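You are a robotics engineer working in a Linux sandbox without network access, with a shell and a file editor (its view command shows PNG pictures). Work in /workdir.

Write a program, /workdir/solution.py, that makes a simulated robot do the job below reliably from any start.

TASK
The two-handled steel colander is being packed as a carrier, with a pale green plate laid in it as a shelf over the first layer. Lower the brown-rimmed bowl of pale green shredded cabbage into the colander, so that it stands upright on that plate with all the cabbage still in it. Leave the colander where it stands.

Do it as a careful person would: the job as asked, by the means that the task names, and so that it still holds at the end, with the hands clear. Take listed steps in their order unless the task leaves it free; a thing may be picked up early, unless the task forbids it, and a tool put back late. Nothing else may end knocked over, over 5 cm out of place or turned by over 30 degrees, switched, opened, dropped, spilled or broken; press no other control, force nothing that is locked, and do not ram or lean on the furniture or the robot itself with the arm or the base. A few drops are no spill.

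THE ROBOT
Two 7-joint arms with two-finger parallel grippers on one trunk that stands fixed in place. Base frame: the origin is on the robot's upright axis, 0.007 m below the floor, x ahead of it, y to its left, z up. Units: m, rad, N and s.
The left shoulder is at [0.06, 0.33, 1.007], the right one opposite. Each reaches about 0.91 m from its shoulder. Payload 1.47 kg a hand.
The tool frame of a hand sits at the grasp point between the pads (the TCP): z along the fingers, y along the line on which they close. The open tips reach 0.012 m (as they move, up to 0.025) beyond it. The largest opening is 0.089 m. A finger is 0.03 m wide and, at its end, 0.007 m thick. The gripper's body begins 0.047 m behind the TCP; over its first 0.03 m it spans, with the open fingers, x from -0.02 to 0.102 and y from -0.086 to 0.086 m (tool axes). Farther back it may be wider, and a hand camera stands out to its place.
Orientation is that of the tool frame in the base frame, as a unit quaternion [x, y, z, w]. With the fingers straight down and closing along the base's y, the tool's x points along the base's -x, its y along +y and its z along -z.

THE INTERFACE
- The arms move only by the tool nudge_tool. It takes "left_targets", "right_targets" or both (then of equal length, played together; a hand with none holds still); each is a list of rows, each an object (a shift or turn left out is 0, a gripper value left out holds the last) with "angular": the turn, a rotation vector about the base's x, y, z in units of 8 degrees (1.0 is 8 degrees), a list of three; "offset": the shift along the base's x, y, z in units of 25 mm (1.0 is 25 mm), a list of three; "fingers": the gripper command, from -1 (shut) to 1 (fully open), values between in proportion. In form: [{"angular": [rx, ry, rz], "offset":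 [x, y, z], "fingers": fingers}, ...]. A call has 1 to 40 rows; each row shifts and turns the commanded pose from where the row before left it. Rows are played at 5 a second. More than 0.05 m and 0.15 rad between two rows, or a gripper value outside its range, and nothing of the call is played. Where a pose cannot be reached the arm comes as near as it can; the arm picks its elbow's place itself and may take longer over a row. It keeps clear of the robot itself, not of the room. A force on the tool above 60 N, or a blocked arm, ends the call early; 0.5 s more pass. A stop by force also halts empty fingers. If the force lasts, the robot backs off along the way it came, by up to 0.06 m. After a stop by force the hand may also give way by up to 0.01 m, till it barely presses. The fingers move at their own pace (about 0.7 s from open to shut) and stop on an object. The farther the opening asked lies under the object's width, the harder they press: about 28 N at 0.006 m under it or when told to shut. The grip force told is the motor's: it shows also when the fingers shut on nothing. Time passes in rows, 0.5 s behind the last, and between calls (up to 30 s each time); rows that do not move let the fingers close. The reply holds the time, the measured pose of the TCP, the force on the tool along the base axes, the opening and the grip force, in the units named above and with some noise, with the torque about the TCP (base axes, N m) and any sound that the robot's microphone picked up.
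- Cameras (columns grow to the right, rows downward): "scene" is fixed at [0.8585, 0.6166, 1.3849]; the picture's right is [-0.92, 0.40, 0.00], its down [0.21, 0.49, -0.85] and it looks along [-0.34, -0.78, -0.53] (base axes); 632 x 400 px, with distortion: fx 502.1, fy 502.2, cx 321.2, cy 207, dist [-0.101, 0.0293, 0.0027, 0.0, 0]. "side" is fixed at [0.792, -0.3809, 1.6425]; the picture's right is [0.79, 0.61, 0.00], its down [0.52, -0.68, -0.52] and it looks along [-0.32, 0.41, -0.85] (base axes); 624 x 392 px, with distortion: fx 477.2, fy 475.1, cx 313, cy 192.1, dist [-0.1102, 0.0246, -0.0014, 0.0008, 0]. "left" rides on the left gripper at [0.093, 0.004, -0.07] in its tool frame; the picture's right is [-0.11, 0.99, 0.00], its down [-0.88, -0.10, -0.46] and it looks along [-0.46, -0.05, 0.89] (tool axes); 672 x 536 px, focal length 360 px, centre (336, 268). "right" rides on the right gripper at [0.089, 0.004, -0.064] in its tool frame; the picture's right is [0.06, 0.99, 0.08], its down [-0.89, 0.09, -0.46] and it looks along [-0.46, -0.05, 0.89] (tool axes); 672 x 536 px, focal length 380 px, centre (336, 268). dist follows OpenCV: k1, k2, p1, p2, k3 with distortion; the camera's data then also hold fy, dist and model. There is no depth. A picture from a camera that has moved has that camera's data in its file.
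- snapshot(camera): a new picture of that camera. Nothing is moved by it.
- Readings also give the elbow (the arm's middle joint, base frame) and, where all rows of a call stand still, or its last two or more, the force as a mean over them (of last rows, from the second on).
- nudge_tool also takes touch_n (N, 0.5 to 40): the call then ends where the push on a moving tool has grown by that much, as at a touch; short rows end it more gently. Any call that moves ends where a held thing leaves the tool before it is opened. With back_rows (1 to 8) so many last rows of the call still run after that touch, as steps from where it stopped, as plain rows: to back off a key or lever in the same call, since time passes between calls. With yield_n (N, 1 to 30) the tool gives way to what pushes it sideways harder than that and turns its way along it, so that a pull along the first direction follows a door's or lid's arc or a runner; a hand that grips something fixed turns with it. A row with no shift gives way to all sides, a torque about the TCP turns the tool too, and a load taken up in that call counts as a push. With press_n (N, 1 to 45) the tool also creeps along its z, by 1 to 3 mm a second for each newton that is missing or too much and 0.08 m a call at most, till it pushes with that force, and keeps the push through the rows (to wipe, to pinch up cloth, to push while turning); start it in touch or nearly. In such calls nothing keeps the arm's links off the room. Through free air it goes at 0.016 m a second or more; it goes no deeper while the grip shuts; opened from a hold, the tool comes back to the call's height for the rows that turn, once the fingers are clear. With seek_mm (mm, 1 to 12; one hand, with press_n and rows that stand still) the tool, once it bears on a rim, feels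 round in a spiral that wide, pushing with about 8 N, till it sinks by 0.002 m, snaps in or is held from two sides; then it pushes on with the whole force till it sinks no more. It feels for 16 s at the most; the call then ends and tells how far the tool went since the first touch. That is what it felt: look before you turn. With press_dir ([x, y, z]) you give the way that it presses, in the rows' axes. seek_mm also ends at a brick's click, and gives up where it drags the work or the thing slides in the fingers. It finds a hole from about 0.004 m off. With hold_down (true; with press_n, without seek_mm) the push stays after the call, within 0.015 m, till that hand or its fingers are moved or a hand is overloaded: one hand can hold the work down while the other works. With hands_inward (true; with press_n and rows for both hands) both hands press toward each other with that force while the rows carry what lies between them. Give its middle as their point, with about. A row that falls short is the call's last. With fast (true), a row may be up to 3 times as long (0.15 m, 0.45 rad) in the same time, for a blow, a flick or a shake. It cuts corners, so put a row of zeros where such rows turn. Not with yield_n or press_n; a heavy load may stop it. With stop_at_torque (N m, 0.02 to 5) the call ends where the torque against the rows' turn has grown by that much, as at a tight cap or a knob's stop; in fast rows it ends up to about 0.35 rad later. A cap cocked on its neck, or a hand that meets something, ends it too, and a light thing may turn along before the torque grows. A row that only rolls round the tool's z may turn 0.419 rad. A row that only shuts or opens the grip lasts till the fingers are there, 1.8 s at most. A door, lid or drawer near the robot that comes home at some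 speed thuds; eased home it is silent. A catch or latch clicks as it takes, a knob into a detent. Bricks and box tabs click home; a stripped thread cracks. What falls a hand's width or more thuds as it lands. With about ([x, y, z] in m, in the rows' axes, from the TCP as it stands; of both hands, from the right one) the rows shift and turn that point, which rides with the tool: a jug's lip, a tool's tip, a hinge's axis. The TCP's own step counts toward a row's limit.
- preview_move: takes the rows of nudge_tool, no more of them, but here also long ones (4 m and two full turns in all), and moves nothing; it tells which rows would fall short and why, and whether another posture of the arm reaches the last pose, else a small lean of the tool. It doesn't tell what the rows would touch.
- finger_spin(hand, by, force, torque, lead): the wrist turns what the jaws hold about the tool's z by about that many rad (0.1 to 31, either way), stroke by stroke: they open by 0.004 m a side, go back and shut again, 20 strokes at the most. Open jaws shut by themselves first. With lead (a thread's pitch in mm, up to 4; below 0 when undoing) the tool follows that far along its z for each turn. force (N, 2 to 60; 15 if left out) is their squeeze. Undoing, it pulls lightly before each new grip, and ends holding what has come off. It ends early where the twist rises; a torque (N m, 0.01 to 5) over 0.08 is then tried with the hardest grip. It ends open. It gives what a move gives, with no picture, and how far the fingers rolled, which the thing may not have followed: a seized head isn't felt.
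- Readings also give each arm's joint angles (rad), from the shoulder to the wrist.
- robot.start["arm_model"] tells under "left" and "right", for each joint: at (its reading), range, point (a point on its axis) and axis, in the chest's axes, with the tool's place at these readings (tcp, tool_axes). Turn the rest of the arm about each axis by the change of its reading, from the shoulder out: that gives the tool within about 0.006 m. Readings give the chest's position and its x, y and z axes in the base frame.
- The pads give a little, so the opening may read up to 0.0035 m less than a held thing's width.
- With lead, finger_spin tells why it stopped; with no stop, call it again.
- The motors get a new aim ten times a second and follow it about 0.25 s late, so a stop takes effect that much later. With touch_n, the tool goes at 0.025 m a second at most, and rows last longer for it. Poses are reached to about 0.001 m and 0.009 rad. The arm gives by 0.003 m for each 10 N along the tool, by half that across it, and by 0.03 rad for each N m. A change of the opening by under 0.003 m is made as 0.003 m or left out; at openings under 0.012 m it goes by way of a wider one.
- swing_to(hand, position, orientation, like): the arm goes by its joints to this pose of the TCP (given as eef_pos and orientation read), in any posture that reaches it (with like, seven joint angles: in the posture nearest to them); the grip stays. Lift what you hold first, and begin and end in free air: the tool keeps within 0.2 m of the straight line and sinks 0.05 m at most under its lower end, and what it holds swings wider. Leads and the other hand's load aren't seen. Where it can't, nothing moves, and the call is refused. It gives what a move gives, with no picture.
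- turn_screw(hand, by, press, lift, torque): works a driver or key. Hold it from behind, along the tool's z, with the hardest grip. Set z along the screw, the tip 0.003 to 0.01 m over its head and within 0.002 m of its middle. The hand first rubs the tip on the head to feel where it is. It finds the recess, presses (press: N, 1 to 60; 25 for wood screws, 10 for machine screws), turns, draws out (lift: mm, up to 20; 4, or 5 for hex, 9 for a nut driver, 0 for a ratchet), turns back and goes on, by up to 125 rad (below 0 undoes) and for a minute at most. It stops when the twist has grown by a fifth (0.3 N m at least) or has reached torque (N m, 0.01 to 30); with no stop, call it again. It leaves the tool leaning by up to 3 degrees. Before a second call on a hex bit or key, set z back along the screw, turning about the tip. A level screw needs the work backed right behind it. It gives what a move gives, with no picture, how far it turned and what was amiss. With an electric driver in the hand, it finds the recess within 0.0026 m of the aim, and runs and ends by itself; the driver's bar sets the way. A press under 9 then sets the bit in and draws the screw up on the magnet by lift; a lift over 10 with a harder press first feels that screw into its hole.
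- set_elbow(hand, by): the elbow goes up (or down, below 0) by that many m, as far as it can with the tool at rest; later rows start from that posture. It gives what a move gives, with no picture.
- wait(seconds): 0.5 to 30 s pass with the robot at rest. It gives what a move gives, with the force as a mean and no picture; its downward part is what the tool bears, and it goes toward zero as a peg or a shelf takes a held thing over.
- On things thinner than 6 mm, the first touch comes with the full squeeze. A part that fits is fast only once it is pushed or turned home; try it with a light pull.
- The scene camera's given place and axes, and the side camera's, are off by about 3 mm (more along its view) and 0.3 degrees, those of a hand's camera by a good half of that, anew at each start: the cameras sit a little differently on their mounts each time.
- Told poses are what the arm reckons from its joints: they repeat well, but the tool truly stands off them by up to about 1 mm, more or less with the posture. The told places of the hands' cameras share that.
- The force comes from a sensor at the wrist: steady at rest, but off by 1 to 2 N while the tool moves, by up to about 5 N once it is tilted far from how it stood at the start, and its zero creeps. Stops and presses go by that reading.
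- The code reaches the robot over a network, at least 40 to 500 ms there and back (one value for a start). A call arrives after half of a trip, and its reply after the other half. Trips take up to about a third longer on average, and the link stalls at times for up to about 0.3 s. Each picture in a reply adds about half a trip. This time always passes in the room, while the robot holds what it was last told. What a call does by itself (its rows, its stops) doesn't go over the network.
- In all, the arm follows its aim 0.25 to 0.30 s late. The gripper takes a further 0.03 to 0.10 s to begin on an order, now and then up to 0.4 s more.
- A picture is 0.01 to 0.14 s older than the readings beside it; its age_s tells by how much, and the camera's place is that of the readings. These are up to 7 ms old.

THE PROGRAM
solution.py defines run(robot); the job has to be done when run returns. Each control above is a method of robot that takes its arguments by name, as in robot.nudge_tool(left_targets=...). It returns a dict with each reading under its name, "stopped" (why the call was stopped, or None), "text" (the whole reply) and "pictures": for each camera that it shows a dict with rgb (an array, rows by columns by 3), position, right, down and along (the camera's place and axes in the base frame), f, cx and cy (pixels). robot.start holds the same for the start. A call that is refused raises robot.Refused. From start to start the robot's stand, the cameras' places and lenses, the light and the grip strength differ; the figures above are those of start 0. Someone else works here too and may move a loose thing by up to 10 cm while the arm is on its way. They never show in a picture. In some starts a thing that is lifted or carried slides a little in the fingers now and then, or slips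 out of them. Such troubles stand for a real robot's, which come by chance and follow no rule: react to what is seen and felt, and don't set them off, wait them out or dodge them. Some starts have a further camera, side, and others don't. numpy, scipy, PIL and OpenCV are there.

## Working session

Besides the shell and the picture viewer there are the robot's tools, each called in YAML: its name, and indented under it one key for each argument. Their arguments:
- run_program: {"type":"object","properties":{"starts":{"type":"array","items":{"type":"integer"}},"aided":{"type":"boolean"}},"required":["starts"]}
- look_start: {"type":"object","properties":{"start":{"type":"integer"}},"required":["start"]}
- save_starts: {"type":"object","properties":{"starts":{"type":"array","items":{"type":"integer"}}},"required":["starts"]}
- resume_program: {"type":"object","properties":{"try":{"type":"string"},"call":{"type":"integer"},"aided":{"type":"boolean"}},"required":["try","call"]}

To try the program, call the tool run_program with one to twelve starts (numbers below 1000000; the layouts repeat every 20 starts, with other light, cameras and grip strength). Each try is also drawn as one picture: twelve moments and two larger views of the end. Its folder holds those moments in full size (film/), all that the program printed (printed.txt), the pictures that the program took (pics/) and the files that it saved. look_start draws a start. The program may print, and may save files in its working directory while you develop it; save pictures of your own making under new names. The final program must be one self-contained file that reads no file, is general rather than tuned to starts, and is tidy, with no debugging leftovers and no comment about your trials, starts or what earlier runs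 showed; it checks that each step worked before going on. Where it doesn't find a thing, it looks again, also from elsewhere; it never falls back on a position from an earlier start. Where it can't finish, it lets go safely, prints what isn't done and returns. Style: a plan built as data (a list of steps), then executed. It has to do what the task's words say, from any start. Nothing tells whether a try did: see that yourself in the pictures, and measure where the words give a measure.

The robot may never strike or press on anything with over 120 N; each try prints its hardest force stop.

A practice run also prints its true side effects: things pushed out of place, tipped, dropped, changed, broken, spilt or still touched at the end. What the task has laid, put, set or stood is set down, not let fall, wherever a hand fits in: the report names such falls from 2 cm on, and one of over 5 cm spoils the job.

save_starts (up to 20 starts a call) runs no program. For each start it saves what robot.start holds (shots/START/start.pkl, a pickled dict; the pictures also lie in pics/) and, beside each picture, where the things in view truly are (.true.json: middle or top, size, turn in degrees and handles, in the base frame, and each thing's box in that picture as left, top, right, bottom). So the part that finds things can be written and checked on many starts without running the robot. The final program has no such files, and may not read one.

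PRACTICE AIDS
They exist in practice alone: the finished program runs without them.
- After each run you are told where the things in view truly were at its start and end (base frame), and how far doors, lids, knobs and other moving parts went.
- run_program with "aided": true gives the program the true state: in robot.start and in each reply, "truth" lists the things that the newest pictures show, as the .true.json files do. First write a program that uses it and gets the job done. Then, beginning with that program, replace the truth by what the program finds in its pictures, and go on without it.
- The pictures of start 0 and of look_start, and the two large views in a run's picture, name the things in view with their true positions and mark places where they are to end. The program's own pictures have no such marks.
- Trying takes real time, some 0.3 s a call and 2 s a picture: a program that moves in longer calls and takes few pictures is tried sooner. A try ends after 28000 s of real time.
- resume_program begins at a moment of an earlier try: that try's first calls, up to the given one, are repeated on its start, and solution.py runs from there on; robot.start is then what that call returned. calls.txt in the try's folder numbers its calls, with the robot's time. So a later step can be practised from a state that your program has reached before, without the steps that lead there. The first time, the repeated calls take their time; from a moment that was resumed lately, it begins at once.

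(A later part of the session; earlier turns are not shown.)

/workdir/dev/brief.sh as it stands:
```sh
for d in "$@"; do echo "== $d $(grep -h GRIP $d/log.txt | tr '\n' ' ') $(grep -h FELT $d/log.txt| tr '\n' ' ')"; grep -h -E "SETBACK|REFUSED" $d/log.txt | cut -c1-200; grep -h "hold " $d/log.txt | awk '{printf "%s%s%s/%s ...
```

run_program:
  starts: [6,47,16,11,25,28,31,40,33,35,37,39]
  aided: true

```text
start 6: the program ran to its end; ended at 73 s after 56 calls; force stops 0; side effects: none; picture: runs/009_start6/film.png
truly, at the start (base frame, m): cabbage bowl middle [0.312, 0.001, 0.79], turned 101.0 degrees; side plate middle [0.619, 0.129, 0.818], turned -150.0 degrees; serving spoon middle [0.398, 0.172, 0.773], turned 58.0 degrees; serving spoon middle [0.356, 0.197, 0.773], turned 59.0 degrees; steel plate middle [0.379, 0.212, 0.771], turned 101.0 degrees; steel plate middle [0.379, 0.212, 0.767], turned 101.0 degrees; shredded cabbage middle [0.345, -0.034, 0.789], turned 101.0 degrees; shredded cabbage middle [0.356, -0.004, 0.789], turned 101.0 degrees; shredded cabbage middle [0.294, -0.045, 0.789], turned 101.0 degrees; shredded cabbage middle [0.312, 0.001, 0.789], turned 101.0 degrees; shredded cabbage middle [0.342, 0.04, 0.789], turned 101.0 degrees; shredded cabbage middle [0.272, -0.02, 0.789], turned 101.0 degrees; shredded cabbage middle [0.303, 0.044, 0.789], turned 101.0 degrees; colander middle [0.619, 0.129, 0.818], turned 85.0 degrees; shredded cabbage middle [0.268, 0.026, 0.789], turned 101.0 degrees; rice paper bowl middle [0.505, 0.489, 0.788], turned 93.0 degrees
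truly, at the end (base frame, m): cabbage bowl middle [0.621, 0.133, 0.848], turned 73.0 degrees; side plate middle [0.619, 0.129, 0.817], turned -150.0 degrees; shredded cabbage middle [0.588, 0.102, 0.845], turned 75.0 degrees; shredded cabbage middle [0.58, 0.134, 0.846], turned 73.0 degrees; shredded cabbage middle [0.638, 0.087, 0.847], turned 76.0 degrees; shredded cabbage middle [0.624, 0.134, 0.847], turned 73.0 degrees; shredded cabbage middle [0.597, 0.177, 0.847], turned 71.0 degrees; shredded cabbage middle [0.66, 0.11, 0.847], turned 75.0 degrees; shredded cabbage middle [0.635, 0.174, 0.847], turned 72.0 degrees; shredded cabbage middle [0.667, 0.154, 0.847], turned 74.0 degrees; colander middle [0.619, 0.129, 0.818], turned 85.0 degrees; serving spoon middle [0.398, 0.172, 0.773], turned 58.0 degrees; steel plate middle [0.379, 0.212, 0.771], turned 101.0 degrees; steel plate middle [0.379, 0.212, 0.767], turned 101.0 degrees; serving spoon middle [0.356, 0.197, 0.773], turned 59.0 degrees
The bowl of cabbage stands on the plate in the colander.

start 47: the program ran to its end; ended at 67 s after 49 calls; force stops 0; side effects: none; picture: runs/009_start47/film.png
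truly, at the start (base frame, m): cabbage bowl middle [0.694, 0.173, 0.797], turned -6.0 degrees; side plate middle [0.781, -0.144, 0.825], turned 50.0 degrees; shredded cabbage middle [0.65, 0.152, 0.797], turned -6.0 degrees; shredded cabbage middle [0.656, 0.204, 0.797], turned -6.0 degrees; shredded cabbage middle [0.676, 0.132, 0.797], turned -6.0 degrees; shredded cabbage middle [0.686, 0.217, 0.797], turned -6.0 degrees; shredded cabbage middle [0.694, 0.173, 0.796], turned -6.0 degrees; shredded cabbage middle [0.722, 0.132, 0.797], turned -6.0 degrees; shredded cabbage middle [0.731, 0.207, 0.797], turned -7.0 degrees; shredded cabbage middle [0.737, 0.169, 0.797], turned -6.0 degrees; colander middle [0.778, -0.147, 0.826], turned -1.0 degrees
truly, at the end (base frame, m): cabbage bowl middle [0.778, -0.137, 0.855], turned 10.0 degrees; side plate middle [0.778, -0.139, 0.825], turned 52.0 degrees; shredded cabbage middle [0.761, -0.1, 0.853], turned 9.0 degrees; shredded cabbage middle [0.735, -0.122, 0.853], turned 12.0 degrees; shredded cabbage middle [0.806, -0.096, 0.855], turned 8.0 degrees; shredded cabbage middle [0.744, -0.172, 0.855], turned 12.0 degrees; shredded cabbage middle [0.78, -0.14, 0.854], turned 10.0 degrees; shredded cabbage middle [0.821, -0.131, 0.854], turned 9.0 degrees; shredded cabbage middle [0.774, -0.182, 0.855], turned 11.0 degrees; shredded cabbage middle [0.816, -0.169, 0.855], turned 9.0 degrees; colander middle [0.775, -0.142, 0.826], turned 0.0 degrees; serving spoon middle [0.846, 0.105, 0.781], turned -76.0 degrees; steel plate middle [0.89, 0.09, 0.779], turned -33.0 degrees; steel plate middle [0.89, 0.09, 0.775], turned -33.0 degrees; serving spoon middle [0.896, 0.118, 0.781], turned -75.0 degrees
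The bowl of cabbage stands on the plate in the colander.

start 16: the program ran to its end; ended at 73 s after 55 calls; force stops 0; side effects: none; picture: runs/009_start16/film.png
truly, at the start (base frame, m): cabbage bowl middle [0.326, -0.118, 0.795], turned 103.0 degrees; side plate middle [0.639, 0.004, 0.823], turned 4.0 degrees; serving spoon middle [0.376, 0.088, 0.78], turned 67.0 degrees; steel plate middle [0.398, 0.107, 0.778], turned 109.0 degrees; serving spoon middle [0.425, 0.067, 0.78], turned 66.0 degrees; shredded cabbage middle [0.36, -0.153, 0.795], turned 103.0 degrees; steel plate middle [0.398, 0.107, 0.773], turned 109.0 degrees; shredded cabbage middle [0.31, -0.164, 0.795], turned 103.0 degrees; shredded cabbage middle [0.371, -0.122, 0.795], turned 103.0 degrees; shredded cabbage middle [0.317, -0.076, 0.795], turned 103.0 degrees; shredded cabbage middle [0.356, -0.079, 0.795], turned 103.0 degrees; shredded cabbage middle [0.326, -0.119, 0.794], turned 103.0 degrees; shredded cabbage middle [0.287, -0.14, 0.795], turned 103.0 degrees; shredded cabbage middle [0.283, -0.095, 0.795], turned 102.0 degrees; colander middle [0.639, 0.004, 0.824], turned 100.0 degrees
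truly, at the end (base frame, m): cabbage bowl middle [0.642, -0.001, 0.853], turned 118.0 degrees; side plate middle [0.639, 0.004, 0.823], turned 4.0 degrees; shredded cabbage middle [0.596, 0.01, 0.851], turned 117.0 degrees; shredded cabbage middle [0.624, 0.037, 0.852], turned 116.0 degrees; shredded cabbage middle [0.611, -0.033, 0.852], turned 118.0 degrees; shredded cabbage middle [0.643, -0.002, 0.852], turned 119.0 degrees; shredded cabbage middle [0.662, 0.044, 0.852], turned 117.0 degrees; shredded cabbage middle [0.639, -0.049, 0.852], turned 118.0 degrees; shredded cabbage middle [0.686, 0.006, 0.852], turned 117.0 degrees; shredded cabbage middle [0.683, -0.025, 0.852], turned 118.0 degrees; colander middle [0.639, 0.004, 0.824], turned 100.0 degrees; serving spoon middle [0.425, 0.067, 0.78], turned 66.0 degrees; steel plate middle [0.398, 0.107, 0.778], turned 109.0 degrees; serving spoon middle [0.376, 0.088, 0.78], turned 67.0 degrees; steel plate middle [0.398, 0.107, 0.773], turned 109.0 degrees; rice paper bowl middle [0.553, 0.371, 0.793], turned 89.0 degrees
The bowl of cabbage stands on the plate in the colander.

start 11: the program ran to its end; ended at 85 s after 51 calls; force stops 0; side effects: none; picture: runs/009_start11/film.png
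truly, at the start (base frame, m): cabbage bowl middle [0.543, -0.079, 0.798], turned 87.0 degrees; side plate middle [0.826, 0.085, 0.826], turned -96.0 degrees; shredded cabbage middle [0.515, -0.119, 0.797], turned 87.0 degrees; shredded cabbage middle [0.5, -0.09, 0.797], turned 87.0 degrees; shredded cabbage middle [0.567, -0.122, 0.797], turned 87.0 degrees; shredded cabbage middle [0.507, -0.045, 0.797], turned 87.0 degrees; shredded cabbage middle [0.543, -0.08, 0.797], turned 87.0 degrees; shredded cabbage middle [0.585, -0.095, 0.797], turned 87.0 degrees; shredded cabbage middle [0.545, -0.036, 0.797], turned 87.0 degrees; shredded cabbage middle [0.582, -0.049, 0.797], turned 87.0 degrees; serving spoon middle [0.558, 0.124, 0.782], turned 67.0 degrees; steel plate middle [0.579, 0.143, 0.78], turned 109.0 degrees; steel plate middle [0.579, 0.143, 0.776], turned 109.0 degrees; serving spoon middle [0.606, 0.103, 0.783], turned 66.0 degrees
truly, at the end (base frame, m): cabbage bowl middle [0.825, 0.081, 0.856], turned 89.0 degrees; side plate middle [0.826, 0.085, 0.826], turned -96.0 degrees; shredded cabbage middle [0.783, 0.07, 0.855], turned 87.0 degrees; shredded cabbage middle [0.798, 0.041, 0.855], turned 89.0 degrees; shredded cabbage middle [0.788, 0.115, 0.855], turned 87.0 degrees; shredded cabbage middle [0.825, 0.081, 0.855], turned 87.0 degrees; shredded cabbage middle [0.848, 0.04, 0.855], turned 88.0 degrees; shredded cabbage middle [0.825, 0.123, 0.855], turned 88.0 degrees; shredded cabbage middle [0.866, 0.067, 0.855], turned 88.0 degrees; shredded cabbage middle [0.862, 0.111, 0.854], turned 88.0 degrees; colander middle [0.823, 0.081, 0.827], turned 112.0 degrees; serving spoon middle [0.606, 0.103, 0.783], turned 66.0 degrees; steel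 plate middle [0.579, 0.143, 0.78], turned 109.0 degrees; serving spoon middle [0.558, 0.124, 0.782], turned 67.0 degrees; steel plate middle [0.579, 0.143, 0.776], turned 109.0 degrees; rice paper bowl middle [0.694, 0.433, 0.797], turned 97.0 degrees
The bowl of cabbage stands on the plate in the colander.

start 25: the program ran to its end; ended at 166 s after 110 calls; force stops 0; side effects: none; picture: runs/009_start25/film.png
truly, at the start (base frame, m): cabbage bowl middle [0.306, -0.052, 0.785], turned 74.0 degrees; side plate middle [0.63, 0.059, 0.813], turned 136.0 degrees; shredded cabbage middle [0.343, -0.077, 0.784], turned 74.0 degrees; shredded cabbage middle [0.319, -0.099, 0.784], turned 74.0 degrees; shredded cabbage middle [0.351, -0.032, 0.784], turned 74.0 degrees; shredded cabbage middle [0.306, -0.053, 0.783], turned 74.0 degrees; shredded cabbage middle [0.27, -0.085, 0.784], turned 74.0 degrees; serving spoon middle [0.418, 0.131, 0.769], turned 74.0 degrees; serving spoon middle [0.369, 0.144, 0.768], turned 75.0 degrees; steel plate middle [0.387, 0.165, 0.767], turned 117.0 degrees; shredded cabbage middle [0.318, -0.01, 0.784], turned 74.0 degrees; steel plate middle [0.387, 0.165, 0.762], turned 117.0 degrees; shredded cabbage middle [0.261, -0.053, 0.784], turned 74.0 degrees; shredded cabbage middle [0.279, -0.011, 0.784], turned 74.0 degrees; colander middle [0.63, 0.055, 0.813], turned 80.0 degrees; rice paper bowl middle [0.555, 0.426, 0.783], turned 86.0 degrees
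truly, at the end (base frame, m): cabbage bowl middle [0.632, 0.056, 0.843], turned 86.0 degrees; side plate middle [0.63, 0.059, 0.812], turned 136.0 degrees; shredded cabbage middle [0.601, 0.089, 0.839], turned 85.0 degrees; shredded cabbage middle [0.592, 0.043, 0.841], turned 86.0 degrees; shredded cabbage middle [0.638, 0.097, 0.841], turned 85.0 degrees; shredded cabbage middle [0.635, 0.053, 0.841], turned 87.0 degrees; shredded cabbage middle [0.607, 0.014, 0.842], turned 87.0 degrees; shredded cabbage middle [0.674, 0.083, 0.842], turned 85.0 degrees; shredded cabbage middle [0.657, 0.013, 0.842], turned 87.0 degrees; shredded cabbage middle [0.675, 0.039, 0.842], turned 86.0 degrees; colander middle [0.63, 0.055, 0.813], turned 80.0 degrees; serving spoon middle [0.418, 0.131, 0.769], turned 74.0 degrees; steel plate middle [0.387, 0.165, 0.767], turned 117.0 degrees; serving spoon middle [0.369, 0.144, 0.768], turned 75.0 degrees; steel plate middle [0.387, 0.165, 0.762], turned 117.0 degrees; rice paper bowl middle [0.555, 0.426, 0.783], turned 86.0 degrees
Couldn't lift the bowl: the bowl has slid in the fingers.
The bowl of cabbage stands on the plate in the colander.

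start 28: the program ran to its end; ended at 71 s after 51 calls; force stops 0; side effects: none; picture: runs/009_start28/film.png
truly, at the start (base frame, m): cabbage bowl middle [0.503, 0.071, 0.798], turned 63.0 degrees; side plate middle [0.818, -0.063, 0.826], turned -136.0 degrees; shredded cabbage middle [0.484, 0.117, 0.798], turned 63.0 degrees; shredded cabbage middle [0.459, 0.079, 0.798], turned 63.0 degrees; shredded cabbage middle [0.522, 0.109, 0.797], turned 63.0 degrees; shredded cabbage middle [0.503, 0.071, 0.798], turned 63.0 degrees; shredded cabbage middle [0.462, 0.047, 0.797], turned 63.0 degrees; shredded cabbage middle [0.55, 0.083, 0.797], turned 63.0 degrees; shredded cabbage middle [0.507, 0.023, 0.798], turned 64.0 degrees; shredded cabbage middle [0.535, 0.04, 0.798], turned 64.0 degrees; serving spoon middle [0.656, 0.149, 0.782], turned -25.0 degrees; serving spoon middle [0.676, 0.195, 0.782], turned -24.0 degrees; steel plate middle [0.694, 0.174, 0.78], turned 18.0 degrees; steel plate middle [0.694, 0.174, 0.776], turned 18.0 degrees
truly, at the end (base frame, m): cabbage bowl middle [0.818, -0.067, 0.856], turned 63.0 degrees; side plate middle [0.816, -0.062, 0.826], turned -136.0 degrees; shredded cabbage middle [0.776, -0.059, 0.855], turned 61.0 degrees; shredded cabbage middle [0.779, -0.093, 0.855], turned 65.0 degrees; shredded cabbage middle [0.803, -0.021, 0.854], turned 59.0 degrees; shredded cabbage middle [0.82, -0.068, 0.856], turned 59.0 degrees; shredded cabbage middle [0.824, -0.115, 0.856], turned 64.0 degrees; shredded cabbage middle [0.84, -0.03, 0.855], turned 60.0 degrees; shredded cabbage middle [0.867, -0.057, 0.856], turned 61.0 degrees; shredded cabbage middle [0.85, -0.098, 0.856], turned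 63.0 degrees; colander middle [0.816, -0.068, 0.827], turned 60.0 degrees; serving spoon middle [0.656, 0.149, 0.782], turned -25.0 degrees; steel plate middle [0.694, 0.174, 0.78], turned 18.0 degrees; steel plate middle [0.694, 0.174, 0.776], turned 18.0 degrees; serving spoon middle [0.676, 0.195, 0.782], turned -24.0 degrees
The bowl of cabbage stands on the plate in the colander.

start 31: the program ran to its end; ended at 101 s after 83 calls; force stops 0; side effects: none; picture: runs/009_start31/film.png
truly, at the start (base frame, m): cabbage bowl middle [0.643, 0.148, 0.798], turned -3.0 degrees; side plate middle [0.804, -0.132, 0.826], turned -84.0 degrees; shredded cabbage middle [0.604, 0.176, 0.797], turned -3.0 degrees; shredded cabbage middle [0.601, 0.124, 0.797], turned -3.0 degrees; shredded cabbage middle [0.633, 0.192, 0.797], turned -3.0 degrees; shredded cabbage middle [0.628, 0.106, 0.797], turned -3.0 degrees; shredded cabbage middle [0.643, 0.148, 0.797], turned -3.0 degrees
truly, at the end (base frame, m): cabbage bowl middle [0.808, -0.136, 0.856], turned -14.0 degrees; side plate middle [0.804, -0.133, 0.826], turned -84.0 degrees; shredded cabbage middle [0.777, -0.101, 0.854], turned -15.0 degrees; shredded cabbage middle [0.762, -0.15, 0.855], turned -14.0 degrees; shredded cabbage middle [0.809, -0.093, 0.855], turned -16.0 degrees; shredded cabbage middle [0.809, -0.137, 0.855], turned -18.0 degrees; shredded cabbage middle [0.784, -0.173, 0.855], turned -15.0 degrees; shredded cabbage middle [0.85, -0.11, 0.855], turned -17.0 degrees; shredded cabbage middle [0.827, -0.18, 0.855], turned -17.0 degrees; shredded cabbage middle [0.849, -0.149, 0.855], turned -17.0 degrees; colander middle [0.804, -0.132, 0.827], turned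 23.0 degrees; serving spoon middle [0.826, 0.085, 0.783], turned -24.0 degrees; steel plate middle [0.866, 0.112, 0.78], turned 19.0 degrees; steel plate middle [0.866, 0.112, 0.776], turned 19.0 degrees; serving spoon middle [0.847, 0.134, 0.782], turned -23.0 degrees
Couldn't lift the bowl: the bowl slipped out of the fingers.
The bowl of cabbage stands on the plate in the colander.

start 40: the program ran to its end; ended at 74 s after 53 calls; force stops 0; side effects: none; picture: runs/009_start40/film.png
truly, at the start (base frame, m): cabbage bowl middle [0.507, -0.069, 0.801], turned 106.0 degrees; side plate middle [0.818, 0.057, 0.829], turned -98.0 degrees; shredded cabbage middle [0.469, -0.094, 0.8], turned 106.0 degrees; shredded cabbage middle [0.493, -0.116, 0.8], turned 106.0 degrees; shredded cabbage middle [0.461, -0.048, 0.8], turned 106.0 degrees; shredded cabbage middle [0.543, -0.101, 0.8], turned 107.0 degrees; shredded cabbage middle [0.507, -0.07, 0.799], turned 106.0 degrees; shredded cabbage middle [0.494, -0.027, 0.8], turned 106.0 degrees; shredded cabbage middle [0.551, -0.07, 0.8], turned 107.0 degrees; shredded cabbage middle [0.534, -0.028, 0.8], turned 106.0 degrees; serving spoon middle [0.554, 0.141, 0.784], turned 19.0 degrees; steel plate middle [0.581, 0.139, 0.782], turned 62.0 degrees; steel plate middle [0.581, 0.139, 0.778], turned 61.0 degrees; serving spoon middle [0.57, 0.094, 0.784], turned 18.0 degrees
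truly, at the end (base frame, m): cabbage bowl middle [0.819, 0.053, 0.859], turned 108.0 degrees; side plate middle [0.817, 0.057, 0.828], turned -99.0 degrees; shredded cabbage middle [0.785, 0.029, 0.857], turned 107.0 degrees; shredded cabbage middle [0.777, 0.074, 0.857], turned 106.0 degrees; shredded cabbage middle [0.809, 0.006, 0.858], turned 109.0 degrees; shredded cabbage middle [0.821, 0.054, 0.857], turned 105.0 degrees; shredded cabbage middle [0.808, 0.096, 0.858], turned 105.0 degrees; shredded cabbage middle [0.857, 0.023, 0.858], turned 109.0 degrees; shredded cabbage middle [0.846, 0.094, 0.857], turned 106.0 degrees; shredded cabbage middle [0.864, 0.053, 0.858], turned 108.0 degrees; colander middle [0.819, 0.052, 0.829], turned 79.0 degrees; serving spoon middle [0.57, 0.094, 0.784], turned 18.0 degrees; steel plate middle [0.581, 0.139, 0.782], turned 62.0 degrees; serving spoon middle [0.554, 0.141, 0.784], turned 19.0 degrees; steel plate middle [0.581, 0.139, 0.778], turned 61.0 degrees
The bowl of cabbage stands on the plate in the colander.

start 33: the program ran to its end; ended at 72 s after 52 calls; force stops 0; side effects: none; picture: runs/009_start33/film.png
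truly, at the start (base frame, m): cabbage bowl middle [0.384, -0.069, 0.794], turned 110.0 degrees; side plate middle [0.684, 0.066, 0.822], turned -59.0 degrees; shredded cabbage middle [0.422, -0.099, 0.793], turned 110.0 degrees; shredded cabbage middle [0.373, -0.117, 0.793], turned 110.0 degrees; shredded cabbage middle [0.429, -0.067, 0.793], turned 110.0 degrees; shredded cabbage middle [0.384, -0.07, 0.793], turned 110.0 degrees; serving spoon middle [0.414, 0.153, 0.778], turned 39.0 degrees; shredded cabbage middle [0.348, -0.096, 0.793], turned 110.0 degrees; steel plate middle [0.442, 0.16, 0.776], turned 82.0 degrees; shredded cabbage middle [0.408, -0.026, 0.793], turned 110.0 degrees; steel plate middle [0.442, 0.16, 0.771], turned 82.0 degrees; serving spoon middle [0.447, 0.112, 0.778], turned 39.0 degrees; shredded cabbage middle [0.337, -0.051, 0.793], turned 110.0 degrees; shredded cabbage middle [0.369, -0.028, 0.793], turned 110.0 degrees; rice paper bowl middle [0.567, 0.437, 0.794], turned 94.0 degrees; colander middle [0.684, 0.066, 0.823], turned 101.0 degrees
truly, at the end (base frame, m): cabbage bowl middle [0.689, 0.066, 0.852], turned 114.0 degrees; side plate middle [0.685, 0.066, 0.822], turned -59.0 degrees; shredded cabbage middle [0.658, 0.038, 0.85], turned 114.0 degrees; shredded cabbage middle [0.645, 0.082, 0.85], turned 112.0 degrees; shredded cabbage middle [0.685, 0.018, 0.851], turned 116.0 degrees; shredded cabbage middle [0.674, 0.107, 0.851], turned 112.0 degrees; shredded cabbage middle [0.691, 0.067, 0.851], turned 113.0 degrees; shredded cabbage middle [0.73, 0.04, 0.851], turned 115.0 degrees; shredded cabbage middle [0.711, 0.11, 0.851], turned 112.0 degrees; shredded cabbage middle [0.734, 0.072, 0.851], turned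 115.0 degrees; colander middle [0.684, 0.066, 0.823], turned 101.0 degrees; serving spoon middle [0.447, 0.112, 0.778], turned 39.0 degrees; steel plate middle [0.442, 0.16, 0.776], turned 82.0 degrees; steel plate middle [0.442, 0.16, 0.771], turned 82.0 degrees; serving spoon middle [0.414, 0.153, 0.778], turned 39.0 degrees
The bowl of cabbage stands on the plate in the colander.

start 35: the program ran to its end; ended at 83 s after 50 calls; force stops 0; side effects: none; picture: runs/009_start35/film.png
truly, at the start (base frame, m): cabbage bowl middle [0.476, -0.078, 0.787], turned 86.0 degrees; side plate middle [0.78, 0.068, 0.815], turned -113.0 degrees; shredded cabbage middle [0.432, -0.088, 0.786], turned 86.0 degrees; shredded cabbage middle [0.447, -0.118, 0.786], turned 86.0 degrees; shredded cabbage middle [0.44, -0.043, 0.786], turned 86.0 degrees; shredded cabbage middle [0.499, -0.121, 0.786], turned 87.0 degrees; shredded cabbage middle [0.476, -0.079, 0.786], turned 86.0 degrees; serving spoon middle [0.515, 0.139, 0.771], turned 40.0 degrees; shredded cabbage middle [0.479, -0.035, 0.786], turned 86.0 degrees; steel plate middle [0.543, 0.147, 0.769], turned 83.0 degrees; shredded cabbage middle [0.518, -0.094, 0.786], turned 87.0 degrees; steel plate middle [0.543, 0.147, 0.765], turned 83.0 degrees; shredded cabbage middle [0.515, -0.049, 0.786], turned 86.0 degrees; serving spoon middle [0.55, 0.099, 0.772], turned 39.0 degrees; rice bowl middle [0.485, 0.503, 0.78], turned 123.0 degrees; rice paper bowl middle [0.676, 0.427, 0.786], turned 92.0 degrees
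truly, at the end (base frame, m): cabbage bowl middle [0.79, 0.072, 0.845], turned 87.0 degrees; side plate middle [0.781, 0.068, 0.815], turned -113.0 degrees; shredded cabbage middle [0.749, 0.062, 0.843], turned 86.0 degrees; shredded cabbage middle [0.764, 0.032, 0.844], turned 89.0 degrees; shredded cabbage middle [0.756, 0.107, 0.844], turned 86.0 degrees; shredded cabbage middle [0.792, 0.072, 0.844], turned 85.0 degrees; shredded cabbage middle [0.815, 0.031, 0.844], turned 88.0 degrees; shredded cabbage middle [0.793, 0.115, 0.844], turned 87.0 degrees; shredded cabbage middle [0.832, 0.057, 0.844], turned 88.0 degrees; shredded cabbage middle [0.829, 0.103, 0.844], turned 87.0 degrees; colander middle [0.784, 0.071, 0.816], turned 74.0 degrees; serving spoon middle [0.55, 0.099, 0.772], turned 39.0 degrees; steel plate middle [0.543, 0.147, 0.769], turned 83.0 degrees; serving spoon middle [0.515, 0.139, 0.771], turned 40.0 degrees; steel plate middle [0.543, 0.147, 0.765], turned 83.0 degrees; rice paper bowl middle [0.676, 0.427, 0.786], turned 92.0 degrees
The bowl of cabbage stands on the plate in the colander.

start 37: the program ran to its end; ended at 70 s after 54 calls; force stops 0; side effects: none; picture: runs/009_start37/film.png
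truly, at the start (base frame, m): cabbage bowl middle [0.435, -0.084, 0.802], turned 98.0 degrees; side plate middle [0.72, 0.08, 0.83], turned 18.0 degrees; shredded cabbage middle [0.394, -0.102, 0.802], turned 98.0 degrees; shredded cabbage middle [0.415, -0.128, 0.802], turned 98.0 degrees; shredded cabbage middle [0.393, -0.056, 0.801], turned 98.0 degrees; shredded cabbage middle [0.435, -0.084, 0.801], turned 98.0 degrees; shredded cabbage middle [0.466, -0.121, 0.801], turned 98.0 degrees; shredded cabbage middle [0.429, -0.04, 0.802], turned 98.0 degrees; shredded cabbage middle [0.479, -0.091, 0.802], turned 98.0 degrees; shredded cabbage middle [0.467, -0.047, 0.801], turned 98.0 degrees; serving spoon middle [0.458, 0.153, 0.785], turned 20.0 degrees; steel plate middle [0.484, 0.151, 0.783], turned 63.0 degrees; serving spoon middle [0.474, 0.109, 0.785], turned 19.0 degrees; steel plate middle [0.484, 0.151, 0.779], turned 63.0 degrees
truly, at the end (base frame, m): cabbage bowl middle [0.73, 0.075, 0.86], turned 96.0 degrees; side plate middle [0.72, 0.08, 0.83], turned 18.0 degrees; shredded cabbage middle [0.691, 0.058, 0.858], turned 97.0 degrees; shredded cabbage middle [0.69, 0.104, 0.859], turned 95.0 degrees; shredded cabbage middle [0.712, 0.032, 0.858], turned 99.0 degrees; shredded cabbage middle [0.732, 0.075, 0.859], turned 95.0 degrees; shredded cabbage middle [0.726, 0.117, 0.859], turned 96.0 degrees; shredded cabbage middle [0.762, 0.038, 0.859], turned 99.0 degrees; shredded cabbage middle [0.763, 0.11, 0.859], turned 97.0 degrees; shredded cabbage middle [0.774, 0.067, 0.859], turned 97.0 degrees; colander middle [0.723, 0.075, 0.831], turned 108.0 degrees; serving spoon middle [0.474, 0.109, 0.785], turned 19.0 degrees; steel plate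 middle [0.484, 0.151, 0.783], turned 63.0 degrees; serving spoon middle [0.458, 0.153, 0.785], turned 20.0 degrees; steel plate middle [0.484, 0.151, 0.779], turned 63.0 degrees
The bowl of cabbage stands on the plate in the colander.

start 39: the program ran to its end; ended at 74 s after 54 calls; force stops 0; side effects: none; picture: runs/009_start39/film.png
truly, at the start (base frame, m): cabbage bowl middle [0.45, -0.08, 0.789], turned 81.0 degrees; side plate middle [0.735, 0.066, 0.817], turned -29.0 degrees; serving spoon middle [0.47, 0.118, 0.772], turned 63.0 degrees; steel plate middle [0.492, 0.135, 0.77], turned 105.0 degrees; steel plate middle [0.492, 0.135, 0.766], turned 105.0 degrees; shredded cabbage middle [0.417, -0.117, 0.788], turned 81.0 degrees; shredded cabbage middle [0.405, -0.086, 0.788], turned 81.0 degrees; serving spoon middle [0.515, 0.095, 0.773], turned 62.0 degrees; shredded cabbage middle [0.468, -0.125, 0.788], turned 81.0 degrees; shredded cabbage middle [0.418, -0.042, 0.788], turned 80.0 degrees; shredded cabbage middle [0.449, -0.081, 0.788], turned 81.0 degrees; shredded cabbage middle [0.49, -0.101, 0.788], turned 81.0 degrees; shredded cabbage middle [0.457, -0.037, 0.788], turned 81.0 degrees; shredded cabbage middle [0.491, -0.055, 0.787], turned 80.0 degrees; rice paper bowl middle [0.618, 0.422, 0.788], turned 95.0 degrees; torn rice paper middle [0.618, 0.422, 0.776], its own corners [[0.679, 0.386, 0.794], [0.595, 0.489, 0.795], [0.558, 0.459, 0.794], [0.641, 0.356, 0.795]], 95% lying open
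truly, at the end (base frame, m): cabbage bowl middle [0.735, 0.067, 0.847], turned 82.0 degrees; side plate middle [0.735, 0.066, 0.816], turned -30.0 degrees; shredded cabbage middle [0.693, 0.062, 0.845], turned 80.0 degrees; shredded cabbage middle [0.705, 0.03, 0.845], turned 83.0 degrees; shredded cabbage middle [0.705, 0.106, 0.845], turned 78.0 degrees; shredded cabbage middle [0.737, 0.067, 0.846], turned 79.0 degrees; shredded cabbage middle [0.755, 0.024, 0.845], turned 83.0 degrees; shredded cabbage middle [0.743, 0.109, 0.846], turned 79.0 degrees; shredded cabbage middle [0.775, 0.048, 0.846], turned 82.0 degrees; shredded cabbage middle [0.777, 0.093, 0.846], turned 80.0 degrees; colander middle [0.729, 0.066, 0.817], turned 112.0 degrees; serving spoon middle [0.515, 0.095, 0.773], turned 62.0 degrees; steel plate middle [0.492, 0.135, 0.77], turned 105.0 degrees; serving spoon middle [0.47, 0.118, 0.772], turned 63.0 degrees; steel plate middle [0.492, 0.135, 0.766], turned 105.0 degrees
The bowl of cabbage stands on the plate in the colander.
```

```bash
cd /workdir && sh dev/brief.sh runs/009_start*; echo; sed -n '/STEP pinch/,/STEP bring/p' runs/009_start31/log.txt | grep -v tilted | cut -c1-260 | head -32; echo;  sed -n '/STEP pinch/,/STEP bring/p' runs/009_start25/log.txt | grep -v tilted | cut -c1-200 | head -40
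```

```text
== runs/009_start11 GRIP left 1 [195. 195.]  FELT 4.0 [0.1, 2.1, 0.7] 
[0.2,-0.3,0.2]/1.8 [0.2,0.8,-0.3]/1.6 [2.1,0.2,5.1]/1.7 [1.0,0.0,6.4]/1.4 [1.9,0.3,6.1]/1.5 [1.6,-0.7,6.3]/2.4 [-3.0, -1.3, -3.0]
== runs/009_start16 GRIP right -1 [135. 150.]  FELT 2.5 [-0.4, -0.4, 1.2] 
[-0.5,-5.3,-5.8]/1.1 [-1.0,-0.9,3.3]/1.5 [-1.5,-6.9,-2.5]/1.7 [-1.7,1.0,4.7]/2.3 [-1.3,0.1,4.9]/2.1 [-1.5,0.9,3.2]/3.5 [-1.3, 7.6, 4.9]
== runs/009_start25 GRIP right -1 [120. 150.] GRIP right -1 [135. 150.]  FELT 1.1 [-1.8, -1.6, 1.9] FELT -1.4 [-2.4, 0.2, 1.2] 
SETBACK the bowl has slid in the fingers
[0.5,-5.9,-8.1]/1.1 [-2.2,-9.2,16.2]/5.7 [-2.3,0.6,2.3]/0.9 [-2.7,0.7,6.7]/1.0 [-1.9,3.6,12.8]/1.5 [-1.8,3.7,11.4]/1.4 [-1.3,2.9,10.3]/1.2 [-1.0,3.6,9.6]/1.3 [-2.7, -1.5, 0.5]
== runs/009_start28 GRIP right -1 [165. 165.]  FELT -0.5 [-0.5, -2.6, 0.6] 
[-0.1,0.3,0.9]/0.9 [-0.3,0.4,2.0]/0.9 [0.0,-0.7,-0.7]/0.3 [0.1,-0.6,-0.8]/0.4 [0.3,4.6,6.8]/1.0 [-0.2,6.4,6.0]/2.7 [0.5, -1.0, -1.4]
== runs/009_start31 GRIP right -1 [165. 150.] GRIP right -1 [165. 150.]  FELT 1.9 [-0.3, -2.1, 1.6] FELT 1.7 [-0.6, -2.7, 1.5] 
SETBACK the bowl slipped out of the fingers
[0.1,-0.3,-0.2]/0.6 [-0.1,-0.2,0.2]/0.9 [-0.4,0.6,1.6]/1.2 [0.9,0.1,7.7]/1.1 [0.8,-0.1,8.3]/1.0 [0.7,-0.4,6.8]/0.8 [0.4,1.6,7.0]/2.3 [-1.0, -1.9, -3.9]
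== runs/009_start33 GRIP left 1 [195. 195.]  FELT 0.7 [-1.0, -0.7, 1.7] 
[0.3,0.3,0.4]/1.1 [-0.7,0.2,4.2]/0.7 [-0.4,0.9,7.8]/0.4 [-1.2,0.3,9.2]/0.8 [-1.2,0.7,8.6]/0.5 [-1.0,-0.1,7.9]/1.2 [0.7, -0.8, -0.6]
== runs/009_start35 GRIP left 1 [195. 195.]  FELT -0.0 [-1.3, 1.5, 1.6] 
[-0.2,-0.6,1.3]/2.0 [0.1,-0.1,0.7]/1.4 [-0.6,-1.6,3.6]/1.8 [-0.6,-1.6,3.6]/2.1 [0.3,-0.5,0.3]/1.2 [0.1,-1.7,5.1]/3.2 [-1.5, 1.1, -1.4]
== runs/009_start37 GRIP left 1 [195. 195.]  FELT 1.0 [-0.1, 1.2, 1.6] 
[0.4,0.4,-0.8]/0.9 [0.2,1.3,-0.8]/0.6 [0.7,1.9,10.3]/0.2 [0.3,0.3,13.0]/0.7 [0.6,3.8,21.0]/3.2 [0.7,0.3,17.2]/0.9 [-4.5, -1.0, 0.0]
== runs/009_start39 GRIP left 1 [195. 195.]  FELT 1.9 [0.5, 2.3, 1.7] 
[0.5,0.3,0.2]/0.8 [0.4,0.5,0.5]/0.7 [0.1,0.2,0.7]/0.6 [0.3,0.5,0.4]/0.7 [0.7,0.4,0.4]/0.6 [-0.8,-3.2,3.6]/2.2 [-3.5, 0.1, -1.3]
== runs/009_start40 GRIP left 1 [195. 195.]  FELT -0.8 [-2.5, 2.0, 2.0] 
[0.3,-0.7,0.9]/1.8 [0.9,-0.6,-0.3]/1.4 [0.9,-1.3,1.2]/1.7 [0.7,-1.3,1.8]/1.8 [0.9,-2.2,2.8]/2.2 [-0.1,-2.3,1.2]/3.5 [-3.7, 0.5, 0.2]
== runs/009_start47 GRIP left -1 [120. 135.]  FELT 1.3 [-1.6, 1.5, 1.7] 
[0.6,0.3,1.0]/1.7 [-4.9,2.0,7.0]/3.0 [-5.6,2.9,9.3]/3.7 [-5.5,2.5,8.6]/3.6 [-5.6,4.5,11.1]/4.0 [-5.4,4.8,9.4]/5.1 [-3.1, 3.2, -0.5]
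== runs/009_start6 GRIP left 1 [240. 210.]  FELT 2.4 [-2.2, 2.0, 0.9] 
[0.9,-0.2,0.5]/0.9 [0.7,-0.3,0.7]/0.9 [1.0,-0.1,-0.2]/0.6 [0.8,-0.0,0.8]/0.7 [1.1,0.0,0.2]/0.5 [0.4,-1.9,-1.0]/3.6 [-2.8, -0.0, -3.2]

STEP pinch the rim
  nudge r 25.4 [0.5409, 0.1747, 0.8514] F [-1.5, -0.5, -0.1] M0.20 0.0 19.2 [0.644, 0.148, 0.798] 0
  nudge r 26.4 [0.5413, 0.175, 0.8522] F [-1.1, -0.2, -0.2] M0.15 0.02 0.0 [0.644, 0.148, 0.798] 0
  wait r 27.5 [0.5413, 0.175, 0.8521] F [-1.0, -0.2, 0.0] M0.13 0.02 0.1 [0.644, 0.148, 0.798] 0
  nudge r 30.1 [0.5619, 0.1702, 0.8212] F [-1.0, -0.2, -0.4] M0.17 0.02 0.0 [0.644, 0.148, 0.798] 0
  nudge r 31.4 [0.5635, 0.1695, 0.8225] F [-2.1, 0.6, -0.4] M0.13 0.0056 27.7 [0.641, 0.149, 0.798] 1
  wait r 32.5 [0.5637, 0.1693, 0.8224] F [-1.2, 0.2, -0.3] M0.12 0.0056 27.4 [0.642, 0.149, 0.798] 1
STEP lift the bowl
  nudge r 34.4 [0.5637, 0.1686, 0.8369] F [-0.9, -0.1, -4.8] M0.23 0.0056 27.4 [0.642, 0.148, 0.813] 1
  wait r 35.5 [0.5637, 0.1685, 0.8371] F [-1.0, 0.0, -4.7] M0.25 0.0056 27.6 [0.642, 0.148, 0.813] 1
    hold [0.1, -0.3, -0.2] 0.6 True camerr [-0.7, -1.7, -5.2]
  nudge r 38.2 [0.5628, 0.1697, 0.9539] F [-1.0, -0.1, -0.3] M0.15 0.0 22.6 [0.561, 0.166, 0.798] 0 stopped in row 9 (right hand): the held thing left the tool; the commanded pose is now the measured one
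SETBACK the bowl slipped out of the fingers
  nudge r 39.7 [0.5624, 0.17, 1.0278] F [-1.1, 0.3, -0.4] M0.18 0.0 23.0 [0.561, 0.166, 0.798] 0
STEP find the bowl of cabbage and the colander
    see cola ([803.3, -132.6, 887.2], 1.002, 'scene 0.73/1.0 right 0.50/0.9 left 0.54/0.7 side 0.67/1.0') ERR [-0.7, -0.6, -2.3]
    see bowl ([593.3, 142.6, 883.0], 0.985, 'scene 0.66/1.0 side 0.46/1.0') ERR [32.3, -23.4, 51.5]
    see bowl ([558.2, 166.6, 829.9], 0.997, 'scene 0.69/1.0 right 0.74/0.8 left 0.73/1.0 side 0.71/1.0') ERR [-2.8, 0.6, -1.6]
STEP bring the hands to their places
STEP pinch the rim
  nudge r 60.6 [0.4587, 0.1932, 0.852] F [-1.1, -0.1, -0.3] M0.16 0.0 22.6 [0.562, 0.166, 0.798] 0
  nudge r 61.6 [0.4587, 0.1932, 0.8517] F [-1.1, -0.1, -0.3] M0.15 0.02 0.0 [0.562, 0.166, 0.798] 0
  wait r 62.8 [0.4587, 0.1932, 0.8518] F [-1.1, 0.1, -0.6] M0.19 0.02 0.0 [0.562, 0.166, 0.798] 0
  nudge r 65.4 [0.4796, 0.1875, 0.8216] F [-1.3, -0.2, 0.0] M0.17 0.02 0.1 [0.562, 0.166, 0.798] 0
  nudge r 66.7 [0.4811, 0.1867, 0.8236] F [0.2, -0.8, 2.1] M0.21 0.006 27.9 [0.56, 0.166, 0.799] 1
  wait r 67.8 [0.4809, 0.1869, 0.8234] F [-0.3, -0.8, 2.8] M0.18 0.006 27.5 [0.56, 0.167, 0.799] 1
STEP lift the bowl
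  nudge r 69.5 [0.4802, 0.1876, 0.8361] F [-0.9, -0.5, -4.6] M0.32 0.006 27.7 [0.559, 0.167, 0.811] 1
  wait r 70.6 [0.4806, 0.1872, 0.8359] F [-1.0, -0.5, -4.6] M0.29 0.006 27.8 [0.559, 0.167, 0.81] 1
    hold [-0.1, -0.2, 0.2] 0.9 True camerr [-1.0, -1.9, -3.9]
  nudge r 73.9 [0.4806, 0.187, 0.9939] F [-1.1, 0.0, -5.1] M0.22 0.006 27.5 [0.56, 0.167, 0.969] 1
    hold [-0.4, 0.6, 1.6] 1.2 True camerr [-1.0, -1.9, -3.9]

STEP pinch the rim
  nudge r 31.5 [0.2511, 0.0383, 0.8385] F [-0.2, 0.2, -0.2] M0.05 0.0 18.1 [0.306, -0.053, 0.785] 0
  nudge r 32.7 [0.2511, 0.0381, 0.8384] F [-0.4, 0.1, -0.2] M0.07 0.02 0.1 [0.306, -0.053, 0.785] 0
  wait r 34.0 [0.2511, 0.0381, 0.8384] F [-0.2, 0.1, -0.2] M0.04 0.02 0.1 [0.306, -0.053, 0.785] 0
  nudge r 36.8 [0.2626, 0.0185, 0.8091] F [-0.2, 0.1, -0.1] M0.05 0.02 0.0 [0.306, -0.053, 0.785] 0
  nudge r 38.4 [0.2626, 0.0182, 0.81] F [0.0, 1.0, 1.5] M0.06 0.0056 22.1 [0.303, -0.053, 0.785] 1
  wait r 39.7 [0.2626, 0.0181, 0.81] F [-0.1, 1.0, 1.6] M0.05 0.0056 21.4 [0.303, -0.053, 0.785] 1
STEP lift the bowl
  nudge r 42.3 [0.2629, 0.017, 0.8241] F [-0.2, 0.0, -4.1] M0.29 0.0056 21.6 [0.304, -0.054, 0.799] 1
  wait r 43.6 [0.2629, 0.017, 0.8242] F [-0.2, -0.1, -4.1] M0.30 0.0056 22.0 [0.304, -0.054, 0.799] 1
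    hold [0.5, -5.9, -8.1] 1.1 True camerr [-3.9, 3.0, 6.2]
  nudge r 47.9 [0.2633, 0.0178, 0.9796] F [-0.3, 0.1, -4.4] M0.27 0.0064 22.1 [0.305, -0.061, 0.932] 5
    hold [-2.2, -9.2, 16.2] 5.7 False camerr [-3.9, 3.0, 6.2]
SETBACK the bowl has slid in the fingers
  nudge r 51.1 [0.263, 0.0183, 0.864] F [-0.1, 0.1, -4.2] M0.30 0.0064 22.1 [0.304, -0.06, 0.816] 6
  wait r 52.4 [0.263, 0.0183, 0.8644] F [-0.2, 0.1, -4.2] M0.30 0.0064 21.6 [0.304, -0.06, 0.816] 6
  nudge r 56.8 [0.2635, 0.0181, 0.8251] F [-0.2, -0.1, -2.1] M0.17 0.0051 21.2 [0.307, -0.063, 0.785] 1 TOUCH
  wait r 58.1 [0.2635, 0.0182, 0.8252] F [-0.1, -0.2, -2.3] M0.16 0.0051 21.1 [0.307, -0.063, 0.785] 1
  nudge r 59.7 [0.2627, 0.0179, 0.825] F [-0.4, 0.1, -2.3] M0.17 0.0051 20.3 [0.307, -0.062, 0.785] 1 TOUCH
  wait r 60.9 [0.2628, 0.0179, 0.825] F [-0.3, 0.1, -2.6] M0.18 0.0051 21.1 [0.307, -0.062, 0.785] 1
  nudge r 62.4 [0.2629, 0.0182, 0.8247] F [-0.3, -0.3, -2.1] M0.16 0.0051 20.2 [0.307, -0.062, 0.785] 1 TOUCH
  wait r 63.6 [0.2629, 0.0183, 0.8248] F [0.0, -0.2, -2.5] M0.17 0.0051 21.6 [0.307, -0.062, 0.785] 0
  nudge r 65.1 [0.2631, 0.0186, 0.8245] F [0.0, 0.0, -2.2] M0.14 0.0051 21.1 [0.308, -0.062, 0.785] 0 TOUCH
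  wait r 66.4 [0.2632, 0.0188, 0.8245] F [-0.1, -0.1, -2.3] M0.15 0.0051 21.5 [0.308, -0.061, 0.785] 0
  nudge r 68.0 [0.263, 0.0189, 0.8245] F [0.1, 0.3, -2.5] M0.18 0.0051 21.4 [0.308, -0.061, 0.785] 0 TOUCH
  wait r 69.2 [0.2629, 0.0189, 0.8246] F [-0.1, 0.1, -2.8] M0.16 0.0051 21.7 [0.308, -0.061, 0.785] 0
  nudge r 70.7 [0.2633, 0.0185, 0.8245] F [-0.2, -0.3, -2.0] M0.20 0.0051 20.6 [0.308, -0.061, 0.785] 0 TOUCH
  wait r 72.0 [0.2621, 0.0182, 0.8248] F [-0.3, 0.1, -3.1] M0.21 0.0051 21.2 [0.307, -0.061, 0.785] 0
  nudge r 73.4 [0.2623, 0.0184, 0.8247] F [0.2, 0.3, -2.9] M0.18 0.0051 21.3 [0.307, -0.061, 0.785] 0 TOUCH
  wait r 74.7 [0.2623, 0.0183, 0.8248] F [-0.1, 0.1, -3.2] M0.20 0.0051 21.3 [0.307, -0.061, 0.785] 0
  nudge r 76.1 [0.2624, 0.0186, 0.8247] F [0.0, 0.1, -2.7] M0.21 0.0051 20.7 [0.307, -0.061, 0.785] 0 TOUCH
  wait r 77.4 [0.2624, 0.0185, 0.8248] F [-0.1, 0.1, -3.3] M0.21 0.0051 21.0 [0.307, -0.061, 0.785] 0
  nudge r 78.8 [0.2629, 0.0183, 0.8246] F [-0.1, -0.1, -2.9] M0.20 0.0051 21.2 [0.308, -0.061, 0.785] 0 TOUCH
  wait r 80.1 [0.2629, 0.0185, 0.8246] F [-0.3, -0.2, -3.1] M0.18 0.0051 21.3 [0.308, -0.061, 0.785] 0
  nudge r 81.6 [0.2629, 0.0187, 0.8245] F [0.1, 0.2, -2.7] M0.17 0.0051 20.9 [0.308, -0.061, 0.785] 0 TOUCH
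  wait r 83.0 [0.2628, 0.0187, 0.8246] F [0.0, 0.0, -3.0] M0.18 0.0051 21.2 [0.308, -0.061, 0.785] 0
  nudge r 84.5 [0.263, 0.0185, 0.8246] F [-0.1, 0.0, -3.3] M0.14 0.0051 21.3 [0.308, -0.061, 0.785] 0 TOUCH
  wait r 85.8 [0.2619, 0.0181, 0.8251] F [-0.2, 0.3, -3.6] M0.15 0.0051 20.6 [0.307, -0.061, 0.785] 0
  nudge r 87.2 [0.262, 0.0185, 0.825] F [0.0, 0.0, -2.3] M0.21 0.0051 21.4 [0.307, -0.061, 0.785] 0 TOUCH
  nudge r 88.5 [0.2623, 0.0176, 0.825] F [-0.1, 0.1, -0.2] M0.04 0.0221 0.1 [0.307, -0.061, 0.785] 0
```

```bash
cd /workdir && sed -n '/STEP carry/,$p' runs/009_start47/log.txt | grep -v tilted | cut -c1-200
```

```text
STEP carry the bowl over the colander
  nudge l 45.9 [0.723, -0.0874, 1.0006] F [0.2, 0.3, -2.7] M0.22 0.0061 23.0 [0.78, -0.142, 0.97] 5
    hold [-5.6, 2.9, 9.3] 3.7 True camerr [-3.1, 3.2, -0.5]
    see cola ([777.1, -149.3, 889.3], 0.998, 'right 0.59/0.7') ERR [-0.9, -2.3, 0.8]
STEP lower the bowl onto the plate
  nudge l 48.0 [0.7225, -0.086, 0.9747] F [0.0, 0.0, -2.3] M0.24 0.0061 23.6 [0.779, -0.14, 0.944] 4
    hold [-5.5, 2.5, 8.6] 3.6 True camerr [-3.1, 3.2, -0.5]
  nudge l 52.3 [0.7222, -0.0867, 0.9103] F [0.0, 0.3, -2.6] M0.21 0.0061 23.4 [0.779, -0.141, 0.879] 4
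    hold [-5.6, 4.5, 11.1] 4.0 False camerr [-3.1, 3.2, -0.5]
  nudge l 53.9 [0.7209, -0.0847, 0.9105] F [-0.1, 0.2, -2.6] M0.19 0.0061 23.8 [0.778, -0.139, 0.879] 5
  wait l 55.0 [0.7207, -0.0846, 0.9104] F [-0.1, 0.3, -2.5] M0.20 0.0061 23.7 [0.778, -0.139, 0.879] 5
  nudge l 59.6 [0.7211, -0.0852, 0.8858] F [0.3, -0.1, -0.5] M0.11 0.0061 24.0 [0.779, -0.14, 0.857] 3 TOUCH
  wait l 60.7 [0.721, -0.0852, 0.886] F [0.2, 0.3, -0.8] M0.10 0.0061 23.4 [0.778, -0.14, 0.857] 3
    hold [-5.4, 4.8, 9.4] 5.1 True camerr [-3.1, 3.2, -0.5]
STEP let go and clear the hand
  nudge l 62.4 [0.7218, -0.0856, 0.8879] F [2.0, -1.3, 2.5] M0.05 0.0213 0.0 [0.781, -0.142, 0.855] 0
  nudge l 64.8 [0.7014, -0.0669, 0.9226] F [-0.1, 0.0, 0.0] M0.02 0.022 0.1 [0.778, -0.137, 0.855] 0
  nudge l 66.4 [0.701, -0.0672, 1.0286] F [0.0, 0.3, 0.2] M0.03 0.022 0.0 [0.778, -0.137, 0.855] 0
STEP check the result
    see cola ([773.9, -144.0, 890.0], 0.998, 'scene 0.62/1.0 right 0.60/1.0 left 0.67/0.7 side 0.56/0.9') ERR [-1.1, -2.0, 1.5]
    see bowl ([777.6, -138.8, 889.6], 0.999, 'scene 0.74/1.0 right 0.80/1.0 left 0.77/0.9 side 0.71/0.9') ERR [-0.4, -1.8, 1.1]
```

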